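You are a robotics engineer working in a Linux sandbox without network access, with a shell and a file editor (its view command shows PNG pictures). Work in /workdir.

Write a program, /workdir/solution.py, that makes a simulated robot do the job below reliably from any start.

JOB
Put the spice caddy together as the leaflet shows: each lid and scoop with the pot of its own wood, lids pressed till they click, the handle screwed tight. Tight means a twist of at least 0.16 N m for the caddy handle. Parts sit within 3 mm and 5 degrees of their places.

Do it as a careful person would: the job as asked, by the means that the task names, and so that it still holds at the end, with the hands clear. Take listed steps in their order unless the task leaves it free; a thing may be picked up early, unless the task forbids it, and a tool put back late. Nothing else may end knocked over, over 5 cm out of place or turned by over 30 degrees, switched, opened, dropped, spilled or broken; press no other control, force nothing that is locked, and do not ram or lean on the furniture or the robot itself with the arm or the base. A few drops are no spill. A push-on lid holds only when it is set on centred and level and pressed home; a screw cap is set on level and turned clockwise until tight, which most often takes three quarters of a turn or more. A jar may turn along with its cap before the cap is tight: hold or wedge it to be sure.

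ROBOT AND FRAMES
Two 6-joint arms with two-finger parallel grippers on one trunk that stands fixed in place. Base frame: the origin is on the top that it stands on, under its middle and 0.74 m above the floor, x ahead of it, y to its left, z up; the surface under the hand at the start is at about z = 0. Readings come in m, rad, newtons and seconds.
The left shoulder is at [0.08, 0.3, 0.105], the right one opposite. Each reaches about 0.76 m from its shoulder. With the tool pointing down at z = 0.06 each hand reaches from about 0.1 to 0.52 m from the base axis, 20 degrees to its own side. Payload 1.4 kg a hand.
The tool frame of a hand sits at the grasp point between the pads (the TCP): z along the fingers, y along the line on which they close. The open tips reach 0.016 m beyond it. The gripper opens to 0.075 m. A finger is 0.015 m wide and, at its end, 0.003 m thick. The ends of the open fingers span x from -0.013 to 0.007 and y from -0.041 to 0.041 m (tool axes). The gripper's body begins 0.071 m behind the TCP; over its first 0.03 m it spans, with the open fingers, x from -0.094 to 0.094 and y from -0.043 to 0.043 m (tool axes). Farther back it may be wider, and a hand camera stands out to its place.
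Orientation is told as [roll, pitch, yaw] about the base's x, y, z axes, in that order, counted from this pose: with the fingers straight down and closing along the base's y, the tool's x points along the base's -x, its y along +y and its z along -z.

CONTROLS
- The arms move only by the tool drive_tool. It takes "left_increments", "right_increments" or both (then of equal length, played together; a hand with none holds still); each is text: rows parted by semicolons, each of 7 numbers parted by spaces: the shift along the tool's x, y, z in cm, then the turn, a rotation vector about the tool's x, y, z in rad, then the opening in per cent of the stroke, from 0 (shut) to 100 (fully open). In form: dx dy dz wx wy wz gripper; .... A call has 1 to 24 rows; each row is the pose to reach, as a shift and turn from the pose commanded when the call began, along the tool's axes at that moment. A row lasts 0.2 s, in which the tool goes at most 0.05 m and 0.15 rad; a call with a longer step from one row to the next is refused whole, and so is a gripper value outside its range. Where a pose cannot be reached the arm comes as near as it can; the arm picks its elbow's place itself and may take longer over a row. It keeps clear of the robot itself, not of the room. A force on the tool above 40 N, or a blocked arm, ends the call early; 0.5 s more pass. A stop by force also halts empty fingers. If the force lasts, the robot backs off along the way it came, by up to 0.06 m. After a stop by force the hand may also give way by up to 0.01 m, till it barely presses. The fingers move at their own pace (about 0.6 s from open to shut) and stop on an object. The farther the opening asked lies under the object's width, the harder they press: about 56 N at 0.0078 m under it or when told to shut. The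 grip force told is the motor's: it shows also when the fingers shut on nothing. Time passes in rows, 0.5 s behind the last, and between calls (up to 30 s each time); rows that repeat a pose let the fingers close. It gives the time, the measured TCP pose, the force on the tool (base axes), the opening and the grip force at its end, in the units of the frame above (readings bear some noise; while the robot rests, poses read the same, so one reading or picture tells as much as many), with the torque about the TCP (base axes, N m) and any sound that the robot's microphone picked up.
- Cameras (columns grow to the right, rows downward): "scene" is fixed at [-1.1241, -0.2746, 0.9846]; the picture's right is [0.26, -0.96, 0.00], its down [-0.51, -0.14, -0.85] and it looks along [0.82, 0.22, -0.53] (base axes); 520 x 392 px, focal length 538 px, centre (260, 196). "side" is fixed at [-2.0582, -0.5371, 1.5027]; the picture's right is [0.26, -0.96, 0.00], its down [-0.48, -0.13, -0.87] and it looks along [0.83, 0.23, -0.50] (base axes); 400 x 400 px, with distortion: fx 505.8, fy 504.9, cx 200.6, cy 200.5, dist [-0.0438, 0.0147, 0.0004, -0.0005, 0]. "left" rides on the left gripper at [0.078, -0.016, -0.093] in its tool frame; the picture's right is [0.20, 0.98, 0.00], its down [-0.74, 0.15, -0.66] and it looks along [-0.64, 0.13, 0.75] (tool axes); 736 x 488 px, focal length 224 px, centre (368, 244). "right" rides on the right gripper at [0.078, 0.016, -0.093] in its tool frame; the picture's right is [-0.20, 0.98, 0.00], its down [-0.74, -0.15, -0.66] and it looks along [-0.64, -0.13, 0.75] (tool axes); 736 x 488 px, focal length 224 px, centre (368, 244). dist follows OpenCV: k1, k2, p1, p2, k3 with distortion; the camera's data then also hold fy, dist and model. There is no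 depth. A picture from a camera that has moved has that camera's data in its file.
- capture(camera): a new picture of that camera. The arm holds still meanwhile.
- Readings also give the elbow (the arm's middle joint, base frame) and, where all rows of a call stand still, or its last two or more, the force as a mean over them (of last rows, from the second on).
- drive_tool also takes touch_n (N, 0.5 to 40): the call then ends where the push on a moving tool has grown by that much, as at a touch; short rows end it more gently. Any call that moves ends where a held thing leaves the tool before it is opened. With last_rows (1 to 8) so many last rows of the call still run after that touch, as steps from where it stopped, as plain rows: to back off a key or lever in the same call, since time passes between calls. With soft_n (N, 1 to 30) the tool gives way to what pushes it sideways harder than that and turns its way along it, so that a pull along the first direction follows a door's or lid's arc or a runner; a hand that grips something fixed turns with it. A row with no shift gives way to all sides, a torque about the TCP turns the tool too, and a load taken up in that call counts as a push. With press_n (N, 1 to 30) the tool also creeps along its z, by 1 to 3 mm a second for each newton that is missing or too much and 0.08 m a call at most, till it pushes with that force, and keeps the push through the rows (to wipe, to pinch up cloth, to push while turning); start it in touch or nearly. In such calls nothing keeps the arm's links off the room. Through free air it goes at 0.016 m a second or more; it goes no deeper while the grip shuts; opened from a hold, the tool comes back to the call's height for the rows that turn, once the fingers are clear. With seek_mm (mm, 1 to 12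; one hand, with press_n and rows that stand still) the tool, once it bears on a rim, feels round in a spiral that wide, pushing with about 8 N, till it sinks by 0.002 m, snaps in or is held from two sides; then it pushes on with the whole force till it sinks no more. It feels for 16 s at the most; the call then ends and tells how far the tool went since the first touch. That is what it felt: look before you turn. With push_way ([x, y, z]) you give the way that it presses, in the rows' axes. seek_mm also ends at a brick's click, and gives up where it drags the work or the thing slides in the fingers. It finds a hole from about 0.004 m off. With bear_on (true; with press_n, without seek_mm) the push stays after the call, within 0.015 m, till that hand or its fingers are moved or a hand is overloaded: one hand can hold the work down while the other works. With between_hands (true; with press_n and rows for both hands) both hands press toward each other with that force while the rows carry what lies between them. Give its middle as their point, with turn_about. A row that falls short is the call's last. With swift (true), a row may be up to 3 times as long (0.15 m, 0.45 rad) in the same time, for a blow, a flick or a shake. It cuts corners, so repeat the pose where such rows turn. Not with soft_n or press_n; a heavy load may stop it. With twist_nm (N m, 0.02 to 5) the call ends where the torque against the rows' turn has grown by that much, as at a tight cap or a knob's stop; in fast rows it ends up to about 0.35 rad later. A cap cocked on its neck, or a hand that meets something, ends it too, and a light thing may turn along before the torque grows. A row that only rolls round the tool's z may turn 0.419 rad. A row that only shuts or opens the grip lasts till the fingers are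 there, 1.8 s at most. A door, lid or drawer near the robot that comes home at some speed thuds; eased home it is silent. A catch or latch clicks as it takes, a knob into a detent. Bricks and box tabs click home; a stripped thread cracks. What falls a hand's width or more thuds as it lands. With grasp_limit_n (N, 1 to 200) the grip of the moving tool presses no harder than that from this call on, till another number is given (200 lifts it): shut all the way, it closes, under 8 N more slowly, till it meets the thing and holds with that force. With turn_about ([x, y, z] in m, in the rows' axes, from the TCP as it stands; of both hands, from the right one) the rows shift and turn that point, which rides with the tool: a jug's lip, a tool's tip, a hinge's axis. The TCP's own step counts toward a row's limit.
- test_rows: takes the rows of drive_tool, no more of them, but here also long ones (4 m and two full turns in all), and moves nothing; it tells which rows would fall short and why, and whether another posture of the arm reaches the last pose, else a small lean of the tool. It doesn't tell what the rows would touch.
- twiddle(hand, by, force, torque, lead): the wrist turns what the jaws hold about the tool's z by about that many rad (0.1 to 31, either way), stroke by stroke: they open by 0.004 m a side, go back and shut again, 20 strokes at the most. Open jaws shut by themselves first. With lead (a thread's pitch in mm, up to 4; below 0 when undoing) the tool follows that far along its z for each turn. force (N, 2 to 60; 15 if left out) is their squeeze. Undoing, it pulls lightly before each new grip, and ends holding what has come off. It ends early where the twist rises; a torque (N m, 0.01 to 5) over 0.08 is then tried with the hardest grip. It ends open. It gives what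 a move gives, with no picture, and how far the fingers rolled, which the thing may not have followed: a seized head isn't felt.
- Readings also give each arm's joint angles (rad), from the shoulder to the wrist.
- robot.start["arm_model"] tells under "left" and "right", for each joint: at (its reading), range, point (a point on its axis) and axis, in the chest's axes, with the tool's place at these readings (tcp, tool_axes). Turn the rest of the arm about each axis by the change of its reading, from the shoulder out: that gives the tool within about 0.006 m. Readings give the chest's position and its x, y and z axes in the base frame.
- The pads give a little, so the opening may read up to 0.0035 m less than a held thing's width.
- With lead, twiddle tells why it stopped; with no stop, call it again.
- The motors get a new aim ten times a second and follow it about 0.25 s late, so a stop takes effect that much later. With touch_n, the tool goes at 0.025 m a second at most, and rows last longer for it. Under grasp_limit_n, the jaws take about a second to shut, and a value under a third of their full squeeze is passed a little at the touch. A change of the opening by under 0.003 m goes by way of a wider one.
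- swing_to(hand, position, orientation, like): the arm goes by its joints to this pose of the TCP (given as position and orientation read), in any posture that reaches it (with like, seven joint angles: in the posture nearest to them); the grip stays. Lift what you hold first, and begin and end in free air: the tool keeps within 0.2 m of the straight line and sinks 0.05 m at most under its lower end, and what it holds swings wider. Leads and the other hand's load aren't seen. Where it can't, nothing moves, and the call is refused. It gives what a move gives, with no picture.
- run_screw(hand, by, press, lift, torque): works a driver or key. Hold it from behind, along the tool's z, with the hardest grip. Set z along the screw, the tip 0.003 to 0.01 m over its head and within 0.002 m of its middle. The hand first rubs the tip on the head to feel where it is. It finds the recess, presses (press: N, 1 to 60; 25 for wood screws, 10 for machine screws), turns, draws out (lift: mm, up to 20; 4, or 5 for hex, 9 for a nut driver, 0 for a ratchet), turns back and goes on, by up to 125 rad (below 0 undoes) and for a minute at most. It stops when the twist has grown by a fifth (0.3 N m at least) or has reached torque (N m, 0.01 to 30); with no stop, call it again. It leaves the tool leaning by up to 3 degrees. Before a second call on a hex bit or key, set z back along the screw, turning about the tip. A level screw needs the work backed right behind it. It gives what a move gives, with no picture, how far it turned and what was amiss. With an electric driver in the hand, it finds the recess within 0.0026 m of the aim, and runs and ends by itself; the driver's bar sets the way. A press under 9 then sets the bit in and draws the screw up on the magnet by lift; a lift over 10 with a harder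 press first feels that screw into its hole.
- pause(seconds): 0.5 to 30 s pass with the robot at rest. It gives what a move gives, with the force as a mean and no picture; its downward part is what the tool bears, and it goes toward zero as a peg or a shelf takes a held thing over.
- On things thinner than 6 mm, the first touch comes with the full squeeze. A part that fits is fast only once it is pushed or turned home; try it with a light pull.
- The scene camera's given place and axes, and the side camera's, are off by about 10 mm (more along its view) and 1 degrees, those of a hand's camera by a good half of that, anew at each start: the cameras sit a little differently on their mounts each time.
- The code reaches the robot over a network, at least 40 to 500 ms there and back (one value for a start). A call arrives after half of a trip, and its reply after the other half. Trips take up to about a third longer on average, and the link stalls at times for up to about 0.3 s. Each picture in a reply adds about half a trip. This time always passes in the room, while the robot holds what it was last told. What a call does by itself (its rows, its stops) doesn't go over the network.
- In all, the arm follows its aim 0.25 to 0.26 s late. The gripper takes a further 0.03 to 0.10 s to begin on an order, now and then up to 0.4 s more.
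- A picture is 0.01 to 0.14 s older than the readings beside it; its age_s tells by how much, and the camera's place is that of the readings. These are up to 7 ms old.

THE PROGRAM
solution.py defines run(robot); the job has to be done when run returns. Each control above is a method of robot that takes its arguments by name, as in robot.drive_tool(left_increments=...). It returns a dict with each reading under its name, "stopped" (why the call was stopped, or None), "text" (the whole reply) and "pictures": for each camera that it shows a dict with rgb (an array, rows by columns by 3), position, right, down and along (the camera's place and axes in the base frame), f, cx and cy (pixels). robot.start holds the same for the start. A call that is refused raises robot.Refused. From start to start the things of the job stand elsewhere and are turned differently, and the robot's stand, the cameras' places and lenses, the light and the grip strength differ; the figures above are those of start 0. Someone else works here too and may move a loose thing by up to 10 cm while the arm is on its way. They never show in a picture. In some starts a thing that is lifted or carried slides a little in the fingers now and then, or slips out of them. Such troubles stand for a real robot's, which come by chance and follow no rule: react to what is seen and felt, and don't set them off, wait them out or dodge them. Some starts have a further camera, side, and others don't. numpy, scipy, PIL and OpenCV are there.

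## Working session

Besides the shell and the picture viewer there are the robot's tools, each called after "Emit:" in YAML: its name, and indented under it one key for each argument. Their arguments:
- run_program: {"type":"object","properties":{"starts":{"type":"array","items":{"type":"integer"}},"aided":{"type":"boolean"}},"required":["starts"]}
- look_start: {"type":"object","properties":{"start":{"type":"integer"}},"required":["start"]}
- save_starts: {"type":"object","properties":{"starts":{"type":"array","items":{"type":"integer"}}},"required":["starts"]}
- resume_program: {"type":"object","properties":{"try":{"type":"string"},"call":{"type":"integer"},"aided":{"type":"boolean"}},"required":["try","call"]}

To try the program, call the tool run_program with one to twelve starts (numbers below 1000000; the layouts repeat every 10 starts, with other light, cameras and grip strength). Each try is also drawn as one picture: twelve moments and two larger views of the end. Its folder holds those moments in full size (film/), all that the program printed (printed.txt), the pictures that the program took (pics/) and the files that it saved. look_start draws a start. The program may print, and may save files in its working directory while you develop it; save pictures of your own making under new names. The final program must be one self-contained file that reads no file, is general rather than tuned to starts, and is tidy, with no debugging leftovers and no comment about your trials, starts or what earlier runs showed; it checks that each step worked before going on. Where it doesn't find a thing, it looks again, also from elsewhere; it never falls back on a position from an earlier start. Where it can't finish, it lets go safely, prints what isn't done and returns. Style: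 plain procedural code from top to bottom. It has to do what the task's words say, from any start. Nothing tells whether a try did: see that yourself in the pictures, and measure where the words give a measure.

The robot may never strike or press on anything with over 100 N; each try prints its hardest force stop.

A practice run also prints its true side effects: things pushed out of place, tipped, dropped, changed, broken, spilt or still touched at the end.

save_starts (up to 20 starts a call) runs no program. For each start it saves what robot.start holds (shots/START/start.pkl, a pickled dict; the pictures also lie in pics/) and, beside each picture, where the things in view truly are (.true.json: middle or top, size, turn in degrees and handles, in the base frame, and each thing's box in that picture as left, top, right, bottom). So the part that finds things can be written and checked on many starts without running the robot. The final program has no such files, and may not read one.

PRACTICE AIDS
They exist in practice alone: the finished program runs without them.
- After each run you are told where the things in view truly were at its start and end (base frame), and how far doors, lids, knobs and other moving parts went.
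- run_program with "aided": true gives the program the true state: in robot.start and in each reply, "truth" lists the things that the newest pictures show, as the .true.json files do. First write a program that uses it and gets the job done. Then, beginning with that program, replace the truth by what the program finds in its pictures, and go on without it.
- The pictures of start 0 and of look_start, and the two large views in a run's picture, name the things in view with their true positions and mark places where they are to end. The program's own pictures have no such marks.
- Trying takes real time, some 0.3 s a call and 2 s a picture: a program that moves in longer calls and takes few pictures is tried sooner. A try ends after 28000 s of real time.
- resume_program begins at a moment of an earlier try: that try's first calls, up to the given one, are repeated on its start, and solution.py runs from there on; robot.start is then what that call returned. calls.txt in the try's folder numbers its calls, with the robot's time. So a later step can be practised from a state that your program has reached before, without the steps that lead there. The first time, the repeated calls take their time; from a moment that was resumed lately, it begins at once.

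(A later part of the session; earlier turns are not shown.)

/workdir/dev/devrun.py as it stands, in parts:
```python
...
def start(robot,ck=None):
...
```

View /workdir/runs/041_start232/pics/521_left.png

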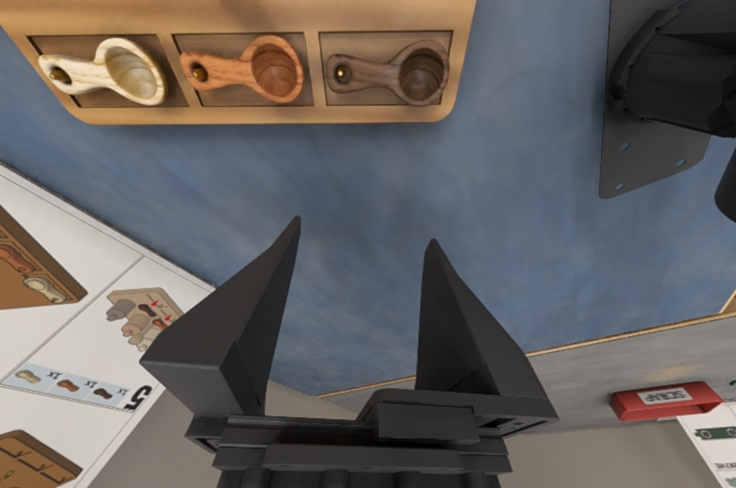

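View /workdir/runs/041_start232/pics/519_left.png

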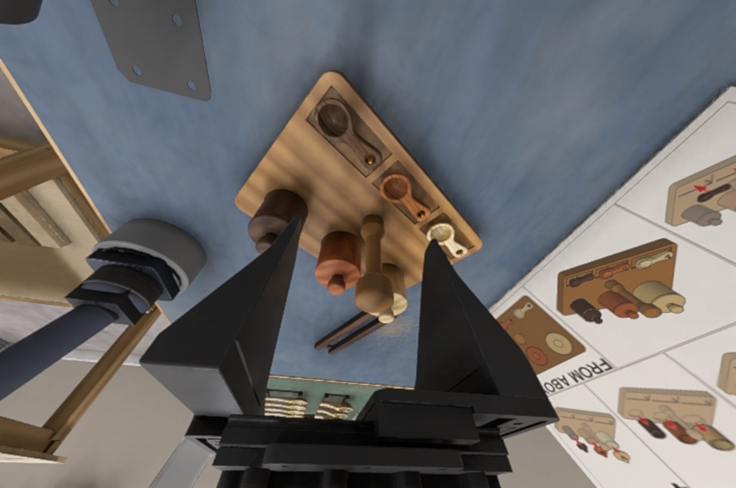

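```bash
cd /workdir; ls runs/041_start232/pics | tail -14; for s in 231 233 238; do echo == $s; cat runs/041_start$s/printed.txt; done; sed -n 520,1000p solution.py
```

```text
499_right.json
499_right.png
502_right.json
502_right.png
512_right.json
512_right.png
514_right.json
514_right.png
516_right.json
516_right.png
519_left.json
519_left.png
521_left.json
521_left.png
== 231
Trying again: the walnut lid cannot be put down as it is held.
Trying again: the walnut lid cannot be put down as it is held.
The caddy is put together.
== 233
Trying again: the cherry pot is not to be seen in the fingers.
Trying again: something is in the way on the table.
The caddy is put together.
== 238
Trying again: the left arm was stopped: stopped in row 9 (left hand): the held thing left the tool; the commanded pose is now the measured one.
Trying again: the left arm did not get where it was sent.
The caddy is put together.
    mount[:3, :3] = np.array([[0.2028 * side, 0.9792, 0], [-0.7386, 0.153 * side, -0.6565],
                              [-0.6429, 0.1331 * side, 0.7543]]).T
    return to_pose(to_vector(mount))


def new_job(robot):
    job = SimpleNamespace(robot=robot, reply=robot.start, doubt=np.zeros((6 * len(STATES),) * 2),
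                          offsets={}, mounts={}, table_colour={}, openings={}, joints={}, leads={}, attended={},
                          poses={}, lost={}, held={}, fitted=[], fast=[], refitted=[], unsure=set(), heard=[], detours=[], tried=[],
                          misses=[], viewpoints=[], twists=[0.05], rounds=0, random=np.random.default_rng(0))
    for hand in SIDES:
        job.offsets[hand], job.mounts[hand] = np.zeros(6), nominal_mount(hand)
        job.openings[hand], job.leads[hand] = STROKE, np.zeros(6)
        job.joints[hand] = job.attended[hand] = joints_for(hand, read_pose(robot.start, hand))
        job.doubt[STATES[hand], STATES[hand]] = OFFSET_DOUBT
        believe(job, hand + " base", shift(*arm_base(hand)) @ BASE_ERROR, BASE_DOUBT)
        believe(job, hand + " slack", np.eye(4), SLACK_DOUBT)
    return job


def own_axes(name, pose):
    """Takes a small move into a thing's own axes. How a round part is turned about its axis neither shows nor matters."""
    return adjoint(pose) * np.c_[[1, 1, 1, 1, 1, not (name in SHAPES and SHAPES[name]["round"])]]


def believe(job, name, pose, spread, on=None):
    """Starts afresh with a thing at a pose, perhaps on another thing; its spread is given in level axes."""
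    turned, state = own_axes(name, inv(pose) @ shift(*pose[:3, 3])), STATES[name]
    job.poses[name] = pose
    job.doubt[state, :] = job.doubt[:, state] = 0
    if on:
        lever = adjoint(inv(pose) @ job.poses[on])
        job.doubt[state, :] = lever @ job.doubt[STATES[on], :]
        job.doubt[:, state] = job.doubt[:, STATES[on]] @ lever.T
    job.doubt[state, state] += turned @ spread @ turned.T
    for part in job.fitted if name == "board" else []:
        believe(job, part, pose @ PLACES[part], doubt(0.7 * MM, 0.5 * MM, 0.7 * DEG, 2 * DEG), name)


def forget(job, name):
    """Drops a thing from what is known, but for keeping clear of where it was. The parts fitted to the board go with it."""
    for gone in [name] + (job.fitted if name == "board" else []):
        if gone in job.poses:
            job.lost[gone] = job.poses.pop(gone)


def give_up_on(job, name):
    """Forgets a thing that has not turned out to be as it was thought; the same find will count for less."""
    job.misses.append((name, job.poses[name][:3, 3]))
    job.tried.clear()
    forget(job, name)


def loosen(job, name, spread):
    """Allows for a thing having moved. The parts fitted to the board move with it."""
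    slopes = np.zeros((len(job.doubt), 6))
    for moved in [name] + (job.fitted if name == "board" else []):
        slopes[STATES[moved]] = own_axes(moved, inv(job.poses[moved]) @ shift(*job.poses[name][:3, 3]))
    job.doubt = job.doubt + slopes @ spread @ slopes.T


def true_tool(job, hand, joints=None):
    """Where the tool truly is at these joint readings, or now."""
    joints = job.joints[hand] if joints is None else joints
    base = job.poses[hand + " base"] @ shift(*-arm_base(hand))
    return base @ tool_at(hand, joints + job.offsets[hand]) @ job.poses[hand + " slack"]


def joints_to_reach(job, hand, tool):
    """The joint readings at which the tool truly is at these poses."""
    base = job.poses[hand + " base"] @ shift(*-arm_base(hand))
    return joints_for(hand, inv(base) @ tool @ inv(job.poses[hand + " slack"])) - job.offsets[hand]


def camera_of(job, view):
    return true_tool(job, view["hand"], view["joints"]) @ job.mounts[view["hand"]]


def expect(job, view, name):
    """A thing's pose in the camera's frame, and how that changes with the filter's states."""
    hand = view["hand"]
    tools = true_tool(job, hand, view["joints"] + NUDGES)
    lever = -adjoint(inv(job.poses[name]) @ tools[0])
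    slopes = np.zeros((6, len(job.doubt)))
    slopes[:, STATES[name]], slopes[:, STATES[hand + " slack"]] = np.eye(6), lever
    slopes[:, STATES[hand + " base"]] = -adjoint(inv(job.poses[name]) @ job.poses[hand + " base"])
    slopes[:, STATES[hand]] = lever @ levers_of(inv(tools[0]) @ tools)
    return inv(tools[0] @ job.mounts[hand]) @ job.poses[name], slopes


def learn(job, view, name, seen):
    """Takes a fit of a thing into the filter."""
    taken = np.zeros(len(job.doubt))
    for _ in range(3):
        pose, slopes = expect(job, view, name)
        spread = slopes @ job.doubt @ slopes.T + SHAPE_DOUBT
        gain = job.doubt @ slopes.T @ inv(np.eye(6) + seen["curvature"] @ spread)
        miss = to_vector(inv(seen["pose"]) @ pose) - slopes @ taken
        step = gain @ (seen["pull"] - seen["curvature"] @ miss) - taken
        for hand in SIDES:
            job.offsets[hand] = job.offsets[hand] + step[STATES[hand]]
        for other, pose in job.poses.items():
            job.poses[other] = pose @ to_pose(step[STATES[other]])
        taken += step
    job.doubt = job.doubt - gain @ seen["curvature"] @ slopes @ job.doubt
    job.doubt = (job.doubt + job.doubt.T) / 2


def standing(job):
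    """The things that stand somewhere, and are known to."""
    return [name for name in THINGS if name in job.poses]


def in_hand(job, view, but=None):
    """The fingers and what they hold: shapes, their poses in the camera's frame and their margins."""
    back, held = inv(job.mounts[view["hand"]]), job.held.get(view["hand"])
    load = [(SHAPES[held["name"]], back @ held["pose"], 1.5 * MM)] if held and held["name"] != but else []
    return [(view["fingers"], back, 1.2 * MM)] + load


def in_the_way(job, view, but=None):
    """All that may hide a thing from the camera."""
    back = inv(camera_of(job, view))
    return in_hand(job, view, but) + [(SHAPES[name], back @ job.poses[name], 0.0 if name in ("board", "rest") else 2 * MM)
                                      for name in standing(job) if name != but]


def showing(job, view, name):
    """How much of a thing's edges a picture should show."""
    pose = inv(camera_of(job, view)) @ job.poses[name]
    return visible_edges(view, SHAPES[name], pose, in_the_way(job, view, name))["weight"].sum()


def sight(job, view, name, least=0.7):
    """Looks for a thing where it is expected and learns from it. None means that it is out of view."""
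    if showing(job, view, name) < 20:
        return None
    pose, slopes = expect(job, view, name)
    others = in_the_way(job, view, name)
    seen = fit_widely(view, SHAPES[name], pose, slopes @ job.doubt @ slopes.T + SHAPE_DOUBT, others)
    found = bool(seen["support"] >= least and seen["strain"] < 5)
    if found:
        learn(job, view, name, seen)
    return found


def make_view(job, hand, picture):
    camera = shift(*picture["position"])
    camera[:3, :3] = np.array([picture["right"], picture["down"], picture["along"]]).T
    return {"hand": hand, "rgb": picture["rgb"].astype(np.float32), "f": picture["f"],
            "centre": np.array([picture["cx"], picture["cy"]]) - 0.5,
            "joints": joints_for(hand, to_pose(to_vector(camera)) @ inv(nominal_mount(hand))),
            "fingers": fingers_shape(min(job.reply[hand + "_opening"], STROKE))}


def attend(job, view):
    """Turns to a picture: the more the arm's posture differs from the last one, the less its slack is known."""
    hand = view["hand"]
    name, change = hand + " slack", (view["joints"] - job.attended[hand]) * [0.4, 1, 1, 0.5, 0.7, 0.4]
    kept, state = np.exp(-change @ change / 2), STATES[name]
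    job.poses[name], job.attended[hand] = to_pose(kept * to_vector(job.poses[name])), view["joints"]
    job.doubt[state, :] *= kept
    job.doubt[:, state] *= kept
    job.doubt[state, state] += (1 - kept ** 2) * SLACK_DOUBT + SLACK_JITTER


def measure_mount(job, hand, views):
    """Finds where the camera sits on the hand from the fingers in its pictures; tells whether they bear it out."""
    guess = inv(nominal_mount(hand))
    spread = adjoint(inv(guess)) @ doubt(4 * MM, 9 * MM, 0.35 * DEG, 0.35 * DEG) @ adjoint(inv(guess)).T
    rough = max((fit_widely(view, view["fingers"], shift(z=depth * MM) @ guess, spread)
                 for view in views for depth in (-20, 0, 20)), key=lambda seen: seen["count"] * seen["support"])
    fits = sorted((fit(view, view["fingers"], guess, spread, (), (3, 2, 2), rough["pose"]) for view in views),
                  key=lambda seen: -seen["count"])[:3]
    job.mounts[hand] = inv(guess @ to_pose(np.median([to_vector(inv(guess) @ seen["pose"]) for seen in fits], axis=0)))
    return fits[0]["support"] > 0.8


# ---------------------------------------------------------------- finding things anew

CELL = 5 * MM
CELLS = np.stack(np.meshgrid(np.arange(-0.3, 1.0, CELL), np.arange(-0.6, 0.95, CELL), indexing="ij"), axis=-1)


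def ground_pixels(job, view, height):
    """The pixels at which the table's cells show, raised to a height, and how well each is seen."""
    points = apply(inv(camera_of(job, view)), np.dstack([CELLS, np.full(CELLS.shape[:2], height)]))
    pixels = project(view, points)
    blind = sum(silhouette(view, form, pose) for form, pose, _ in in_hand(job, view)).astype(np.float32)
    seen = inside_picture(view, pixels) & (sample(cv2.dilate(blind, np.ones((7, 7))), pixels) < 0.5)
    return pixels, seen / dot(points, points) ** 2


def from_above(job, views, paint, height=0.0):
    """A map of the table, painted with a measure taken of each picture; zero where nothing is seen."""
    total, weights = 0.0, 1e-9
    for view in views:
        pixels, weight = ground_pixels(job, view, height)
        total, weights = total + weight * sample(paint(job, view), pixels), weights + weight
    return (total / weights).astype(np.float32)


def measure_table_colour(job, hand, views):
    middle = (np.abs(CELLS - [0.3, 0]) < [0.2, 0.3]).all(axis=-1)
    colours = []
    for view in views:
        pixels, weight = ground_pixels(job, view, 0.0)
        colours.append(sample(view["rgb"], pixels)[middle & (weight > 0)])
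    colours = np.concatenate(colours) + 4
    warmth = colours[:, 0] / colours[:, 2]
    job.table_colour[hand] = np.median(colours[warmth <= np.median(warmth)], axis=0)


def tints(job, view):
    """How much lighter, warmer and redder than the table each pixel is."""
    if "tints" not in view:
        colours = np.log((cv2.GaussianBlur(view["rgb"], (0, 0), 0.7) + 4) / job.table_colour[view["hand"]])
        red, green, blue = np.moveaxis(colours.astype(np.float32), -1, 0)
        view["tints"] = green, red - blue, red - green
    return view["tints"]


def ramp(values, low, high):
    return np.clip((values - low) / (high - low), 0, 1)


def woodenness(job, view):
    glare = ramp(cv2.GaussianBlur(view["rgb"][..., 0], (0, 0), 0.7), 220, 250)  # pales the light woods
    return 2 * ramp(tints(job, view)[1] + 0.25 * glare, 0.3, 0.5) - 1


def oakness(job, view):
    light, warm, _ = tints(job, view)
    return 2 * ramp(warm, 0.55, 0.8) * ramp(light, -0.7, -0.4) - 1


def tableness(job, view):
    light, warm, red = tints(job, view)
    return 2 * ramp(np.abs(warm), 0.25, 0.15) * ramp(np.abs(red), 0.16, 0.1) * ramp(np.abs(light + 0.2), 0.75, 0.6) - 1


def paperness(job, view):
    light, warm, _ = tints(job, view)
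    return ramp(light, 0.15, 0.4) * ramp(warm, 0.65, 0.5) * ramp(warm, 0.1, 0.2) - np.maximum(tableness(job, view), 0)


def match_flat(chart, patches, yaws, count):
    """The poses at which a pattern of oblongs (x, y, half length, half width, worth) suits a map best."""
    x, y = np.meshgrid(*[np.arange(-55, 56) * CELL] * 2, indexing="ij")
    scores = []
    for yaw in yaws:
        u, v = x * np.cos(yaw) + y * np.sin(yaw), y * np.cos(yaw) - x * np.sin(yaw)
        pattern = sum(worth * ramp(np.abs(u - px), a + CELL / 2, a - CELL / 2) * ramp(np.abs(v - py), b + CELL / 2, b - CELL / 2)
                      for px, py, a, b, worth in np.array(patches) * [MM, MM, MM, MM, 1])
        scores.append(cv2.filter2D(chart, -1, pattern.astype(np.float32), borderType=cv2.BORDER_CONSTANT))
    scores, which, poses = np.max(scores, axis=0), np.argmax(scores, axis=0), []
    for _ in range(count):
        cell = np.unravel_index(np.argmax(scores), scores.shape)
        poses.append(shift(*CELLS[cell]) @ turn("z", yaws[which[cell]]))
        scores[norm(CELLS - CELLS[cell], axis=-1) < 0.05] = -np.inf
    return poses


def adopt(job, views, name, poses, spread, least=0.7):
    """Tries a thing at several poses, and keeps the one that the pictures bear out best."""
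    trials = []
    for pose in poses:
        believe(job, name, pose, spread)
        for view in views:
            guess, slopes = expect(job, view, name)
            seen = fit(view, SHAPES[name], guess, slopes @ job.doubt @ slopes.T + SHAPE_DOUBT,
                       in_the_way(job, view, name), (16, 12, 8, 5, 3, 2, 2))
            if seen["support"] >= least:
                trials.append((seen["count"] * seen["support"] ** 4, pose, view, seen))
    for tried in [name] + (job.fitted if name == "board" else []):
        del job.poses[tried]
    if trials:
        _, pose, view, seen = max(trials, key=lambda trial: trial[0])
        believe(job, name, pose, spread)
        attend(job, view)
        learn(job, view, name, seen)
    return bool(trials)


def on_table(across, spin):
    return doubt(across, 0.3 * MM, 0.2 * DEG, spin)


def find_board(job, views):
    chart = from_above(job, views, oakness, BOARD_TOP * MM)
    poses = match_flat(chart, [(0, 0, 125, 85, 2), (0, 0, 150, 110, -1)], np.arange(0, 180, 4) * DEG, 2)
    return adopt(job, views, "board", [pose @ turn("z", half) for pose in poses for half in (0, np.pi)],
                 on_table(0.02, 6 * DEG))


def find_table(job, views):
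    """Maps the bare table, and the extent of its top."""
    job.bare = from_above(job, views, tableness) > 0.5
    _, labels, stats, _ = cv2.connectedComponentsWithStats(cv2.erode(job.bare.astype(np.uint8), np.ones((3, 3))))
    outline = cv2.convexHull(cv2.findNonZero((labels == 1 + np.argmax(stats[1:, cv2.CC_STAT_AREA])).astype(np.uint8)))
    job.table = cv2.fillConvexPoly(np.zeros(labels.shape, np.uint8), outline, 1) > 0


def cell_of(points):
    index = np.rint((np.asarray(points)[..., :2] - CELLS[0, 0]) / CELL).astype(int)
    return tuple(np.moveaxis(np.clip(index, 0, np.array(CELLS.shape[:2]) - 1), -1, 0))


def find_leaflet(job, views):
    patches = [(0, -86, 210, 10, 1), (0, -106, 210, 10, -1), (-230, -86, 20, 10, -1), (230, -86, 20, 10, -1)]
    poses = match_flat(from_above(job, views, paperness), patches, np.arange(-180, 0, 2) * DEG, 3)
    return adopt(job, views, "leaflet", poses, doubt(0.01, 1 * MM, 0.5 * DEG, 2 * DEG), 0.6)


def find_rest(job, views):
    inland = cv2.erode(job.table.astype(np.uint8), np.ones((9, 9))) > 0
    chart = np.where(inland, from_above(job, views, unexplained, 10 * MM), -1).astype(np.float32)
    patches = [(0, y, 105, 7, 2) for y in (-19, 19)] + [(0, 0, 115, 38, -0.7)]
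    return adopt(job, views, "rest", match_flat(chart, patches, np.arange(0, 180, 3) * DEG, 3), on_table(5 * MM, 2 * DEG), 0.6)


def has_its_wood(name, tint):
    """Whether a part's own wood suits a tint best. Only the handle is of oak; a pot shows mostly its shaded side."""
    tones = {"ash": (0.45, 0.64, 0.26), "cherry": (-0.1, 1.13, 0.59), "walnut": (-0.45, 0.73, 0.39)}
    tones.update({name: (-0.3, 0.95, 0.42)} if name == "handle" else {})
    tint = np.add(tint, [0.6 if SHAPES[name]["kind"] == "pot" else 0, 0, 0])
    return name.startswith(min(tones, key=lambda wood: norm((tint - tones[wood]) / [0.3, 0.12, 0.06])))


def unlike_oak(job, view, board):
    """How unlike the board's each pixel's tint is, shading and grain aside."""
    light, warm, red = (tint - np.median(tint[board]) for tint in tints(job, view))
    difference = norm([light / 0.25, (warm + 0.15 * light) / 0.07, (red - 0.41 * warm + 0.05 * light) / 0.02], axis=0)
    return np.interp(difference, [2, 3.2, 7], [-1, 1, 6])


def unexplained(job, view, fallen=False, rails=False):
    """How wooden each pixel is; zero where a known thing or the hand shows.

    With fallen, other woods count on the board too. Light woods count on the scoop rest unless its rails are left out.
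    """
    wood, square = woodenness(job, view), np.ones((5, 5))
    known, board = np.zeros((2,) + wood.shape, bool)
    for form, pose, _ in in_the_way(job, view):
        mask = silhouette(view, form, pose).astype(np.uint8)
        covered = cv2.dilate(mask, square) > 0
        if form["kind"] == "board":
            wood[covered], board = 0, cv2.erode(mask, square) > 0
        else:
            known |= covered & (tints(job, view)[0] < -0.25 if form["kind"] == "rest" and not rails else True)
    if fallen and np.sum(board & ~known) > 500:
        wood[board] = unlike_oak(job, view, board & ~known)[board]
    wood[known] = 0
    return wood


def ground_under(job, view, pixels, height):
    """The points at a height that show at these pixels."""
    camera = camera_of(job, view)
    rays = np.c_[(pixels - view["centre"]) / view["f"], np.ones(len(pixels))] @ camera[:3, :3].T
    return camera[:3, 3] + rays * (height - camera[2, 3]) / np.minimum(rays[:, 2:], -1e-3)


def blobs(job, view, wood):
    """Patches of wood on the table that may be parts: their distance, their place and their pixels."""
    mask = cv2.morphologyEx((wood > 0.3).astype(np.uint8), cv2.MORPH_OPEN, np.ones((3, 3)))
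    _, labels, stats, _ = cv2.connectedComponentsWithStats(mask)
    found, camera = [], camera_of(job, view)[:3, 3]
    for label in np.nonzero(stats[1:, cv2.CC_STAT_AREA] >= 40)[0] + 1:
        pixels = np.argwhere(labels == label)[:, ::-1]
        points = ground_under(job, view, pixels, 10 * MM)
        distances = norm(points - camera, axis=1)
        foot = points[distances <= np.percentile(distances, 30)].mean(axis=0)
        area = len(pixels) * (norm(foot - camera) / view["f"]) ** 2
        if job.table[cell_of(foot)] and 1e-4 < area < 0.03:
            found.append({"distance": norm(foot - camera), "foot": foot, "pixels": pixels, "view": view})
    return found


def lay_over(job, blob, wood, form, poses):
    """Slides a shape at each of these poses over a blob; gives the poses that suit it best."""
    view, pixels = blob["view"], blob["pixels"]
    back, gap = inv(camera_of(job, view)), max(1.5, 3 * MM * view["f"] / blob["distance"])
    spots = np.stack(np.meshgrid(*[np.arange(low - 2 * gap, high + 2 * gap, max(gap, (high - low) / 35))
                                   for low, high in zip(pixels.min(axis=0), pixels.max(axis=0))]), axis=-1).reshape(-1, 2)
    middle, results = (corners_of(form).min(axis=0) + corners_of(form).max(axis=0)) / 2, []
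    for pose in poses:
        centre = apply(pose, middle)
        moves = ground_under(job, view, np.vstack([pixels.mean(axis=0), spots]), centre[2]) - centre
        edges = visible_edges(view, form, back @ shift(*moves[0]) @ pose, ())
        use = np.nonzero(~edges["lit"])[0]
        use = use[::1 + len(use) // 70]
        if len(use) > 10:
            outline = project(view, apply(back, apply(pose, edges["at"][use]) + moves[:, None]))
            across = gap * edges["outward"][use]
            scores = (sample(wood, outline - across) - sample(wood, outline + across)) @ edges["weight"][use]
            results.append((scores.max() / edges["weight"][use].sum() / 2, shift(*moves[np.argmax(scores)]) @ pose))
    return [pose for score, pose in sorted(results, key=lambda result: -result[0])[:3] if score > 0.3]


def is_near(job, support, point, margin):
    """Whether a point is over the board or the scoop rest, or within a margin of it."""
    extent = np.abs(corners_of(SHAPES[support])[:, :2]).max(axis=0)
    return support in job.poses and (np.abs(apply(inv(job.poses[support]), point)[:2]) < extent + margin).all()


def resting_doubt(job, pose, across, spin):
    """The doubt of a resting part's pose; one that touches the board or the scoop rest may lean."""
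    if is_near(job, "rest", pose[:3, 3], 0.03) or is_near(job, "board", pose[:3, 3], 0.02):
        return doubt(across, 4 * MM, 12 * DEG, spin)
    return doubt(across, 0.3 * MM, (3 if tilt_of(pose) > 1 else 0.2) * DEG, spin)


def likely_poses(job, blob, wood, name, fallen):
    """The poses in which a part may make a blob: upright on the table or the rest; if fallen, any way up and on the board too."""
    form, poses = SHAPES[name], []
    for angle in [0] + list(RIGHTING[form["kind"]]) * fallen:
        flat = resting_poses(name, angle)
        poses += [pose for pose in lay_over(job, blob, wood, form, flat) if not is_near(job, "board", pose[:3, 3], -0.01)]
        for support, height in [("rest", 14)] * (fallen or form["kind"] == "scoop") + [("board", 19)] * fallen:
            if is_near(job, support, blob["foot"], 0.05):
                poses += [pose for pose in lay_over(job, blob, wood, form, raised(flat, height * MM))
                          if is_near(job, support, pose[:3, 3], 0.01)]
        if form["kind"] == "scoop" and is_near(job, "rest", blob["foot"], 0.05):
            for roll in (-25, 25):
                poses += lay_over(job, blob, wood, form, raised(flat @ turn("x", roll * DEG), 2 * MM))
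    if fallen and "board" in job.poses and norm((job.poses["board"] @ PLACES[name])[:3, 3] - blob["foot"]) < 0.07:
        poses.append(job.poses["board"] @ PLACES[name])
    return poses


def rate(job, view, wood, name, seen):
    """How well a fit of a part explains a picture: by its edges, by its wood and by how likely such a pose is."""
    form, pose = SHAPES[name], camera_of(job, view) @ seen["pose"]
    covered = silhouette(view, form, seen["pose"]).astype(np.uint8)
    inner = (cv2.erode(covered, np.ones((3, 3))) > 0) & (wood != 0)
    if seen["count"] < 15 or inner.sum() < 20 or seen["strain"] > 5:
        return 0.0
    if not has_its_wood(name, [np.median(tint[inner]) for tint in tints(job, view)]):
        return 0.0
    around = cv2.dilate(covered, np.ones((9, 9))) > cv2.dilate(covered, np.ones((3, 3)))
    in_view = seen["count"] / seen["support"] / visible_edges(view, form, seen["pose"], ())["weight"].sum()
    overlap = -room(job, carried(pose, part_balls(name)), [other for other in THINGS if other not in job.poses]).min()
    misses = sum(missed == name and norm(point - pose[:3, 3]) < 0.03 for missed, point in job.misses)
    mouth = form["kind"] == "pot" and seen["rim count"] > 10 and seen["rim support"] > 0.7  # only that tells a pot's ends apart
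    at_home = "board" in job.poses and norm((job.poses["board"] @ PLACES[name] - pose)[:3, 3]) < 5 * MM
    return (seen["support"] * seen["rim support"] ** 0.4 * in_view ** 0.2 * (1 - np.exp(-seen["count"] / 12))
            * np.mean(wood[inner] > 0) * (1 - 0.4 * np.mean(wood[around] > 0))
            - 0.2 * ramp(overlap, 5 * MM, 10 * MM) - 0.08 * (lie_of(name, pose) > 0) - 0.06 * min(misses, 2)
            + 0.15 * at_home + 0.12 * mouth)


def try_part(job, blob, woods, name, fallen):
    """How well a part explains a blob, at the pose that does so best."""
    view, best = blob["view"], {"score": 0.0}
    others = in_the_way(job, view)
    for pose in likely_poses(job, blob, woods[0], name, fallen):
        believe(job, name, pose, resting_doubt(job, pose, 0.01, 12 * DEG))
        guess, slopes = expect(job, view, name)
        seen = fit(view, SHAPES[name], guess, slopes @ job.doubt @ slopes.T + SHAPE_DOUBT, others, (6, 4, 3, 3, 2, 2))
        del job.poses[name]
        score = rate(job, view, woods[1], name, seen)
        if score > best["score"]:
            best = {"score": score, "name": name, "pose": pose, "seen": seen}
    return best


def find_parts(job, views, names, least, fallen=False):
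    """Looks for these parts wherever the pictures show wood that nothing known explains; gives what stays unexplained."""
    left_over = []
    found = [blob for view in views for blob in blobs(job, view, unexplained(job, view, fallen))]
    for blob in sorted(found, key=lambda blob: blob["distance"]):
        missing, view = [name for name in names if name not in job.poses], blob["view"]
        woods = [unexplained(job, view, fallen, rails) for rails in (False, True)]
        if not missing or np.mean(woods[0][tuple(blob["pixels"][:, ::-1].T)] > 0) < 0.4:
            continue
        attend(job, view)
        best = max((try_part(job, blob, woods, name, fallen) for name in missing), key=lambda trial: trial["score"])
        if best["score"] >= least:
            name, pose = best["name"], best["pose"]
            believe(job, name, pose, resting_doubt(job, pose, 0.01, 12 * DEG))
```

```bash
cd /workdir; cp solution.py dev/final.py; cat > solution.py <<'E'
def run(robot):
    p = robot.start["right_position"]
    robot.swing_to(hand="right", position=[0.25, -0.5, max(p[2], 0.22)], orientation=[0, 0, -0.6])
    robot.capture(camera="scene")
E
```

```text
(no output)
```

Emit:
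resume_program:
  try: "041_start232"
  call: 474

```text
start 232: the program crashed; ended at 819 s after 1 calls; force stops 0; side effects: none; picture: runs/042_start232/film.png
truly, at the start (base frame, m): caddy board middle [0.253, 0.122, 0.017], turned 153.0 degrees; ash spice pot middle [0.352, 0.512, 0.025], turned -99.0 degrees; ash spice scoop middle [0.185, -0.263, 0.007], turned 20.0 degrees; cherry spice pot middle [0.316, 0.341, 0.025], turned 3.0 degrees; cherry spice scoop middle [0.175, -0.204, 0.007], turned -178.0 degrees; walnut spice pot middle [0.452, 0.354, 0.025], turned -175.0 degrees; walnut spice scoop middle [0.492, -0.306, 0.007], turned -71.0 degrees; ash pot lid middle [0.348, -0.342, 0.016], turned 21.0 degrees; cherry pot lid middle [0.454, -0.044, 0.016], turned -133.0 degrees; walnut pot lid middle [0.447, -0.171, 0.016], turned 19.0 degrees; caddy handle middle [0.262, 0.48, 0.056], turned 7.0 degrees; scoop rest middle [0.293, -0.158, 0.007], turned -115.0 degrees; leaflet middle [0.611, 0.113, 0.133], turned -89.0 degrees; oiled scoop middle [0.341, -0.643, 0.024], turned 0.0 degrees; oiled spoon middle [0.158, -0.631, 0.02], turned 0.0 degrees
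truly, at the end (base frame, m): caddy board middle [0.258, 0.12, 0.017], turned 149.0 degrees; ash spice pot middle [0.303, 0.039, 0.036], turned -175.0 degrees; ash spice scoop middle [0.355, 0.127, 0.024], turned 150.0 degrees; cherry spice pot middle [0.234, 0.08, 0.036], turned -88.0 degrees; cherry spice scoop middle [0.286, 0.165, 0.024], turned 157.0 degrees; walnut spice pot middle [0.166, 0.121, 0.036], turned 131.0 degrees; walnut spice scoop middle [0.219, 0.211, 0.024], turned 149.0 degrees; cherry pot lid middle [0.234, 0.08, 0.071], turned -103.0 degrees; walnut pot lid middle [0.166, 0.121, 0.071], turned 75.0 degrees; caddy handle middle [0.262, 0.126, 0.076], turned -68.0 degrees; scoop rest middle [0.293, -0.158, 0.007], turned -115.0 degrees; oiled spoon middle [0.158, -0.631, 0.02], turned 0.0 degrees; oiled scoop middle [0.341, -0.643, 0.024], turned 0.0 degrees; oiled spoon middle [0.158, -0.7, 0.02], turned 0.0 degrees; oiled spoon rest middle [0.162, -0.735, 0.007], turned -90.0 degrees; oiled scoop middle [0.341, -0.734, 0.024], turned 0.0 degrees
Traceback (most recent call last):
  File "solution.py", line 3, in run
    robot.swing_to(hand="right", position=[0.25, -0.5, max(p[2], 0.22)], orientation=[0, 0, -0.6])
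    ~~~~~~~~~~~~~~^^^^^^^^^^^^^^^^^^^^^^^^^^^^^^^^^^^^^^^^^^^^^^^^^^^^^^^^^^^^^^^^^^^^^^^^^^^^^^^^
Refused: it found no way there; nothing moved
```

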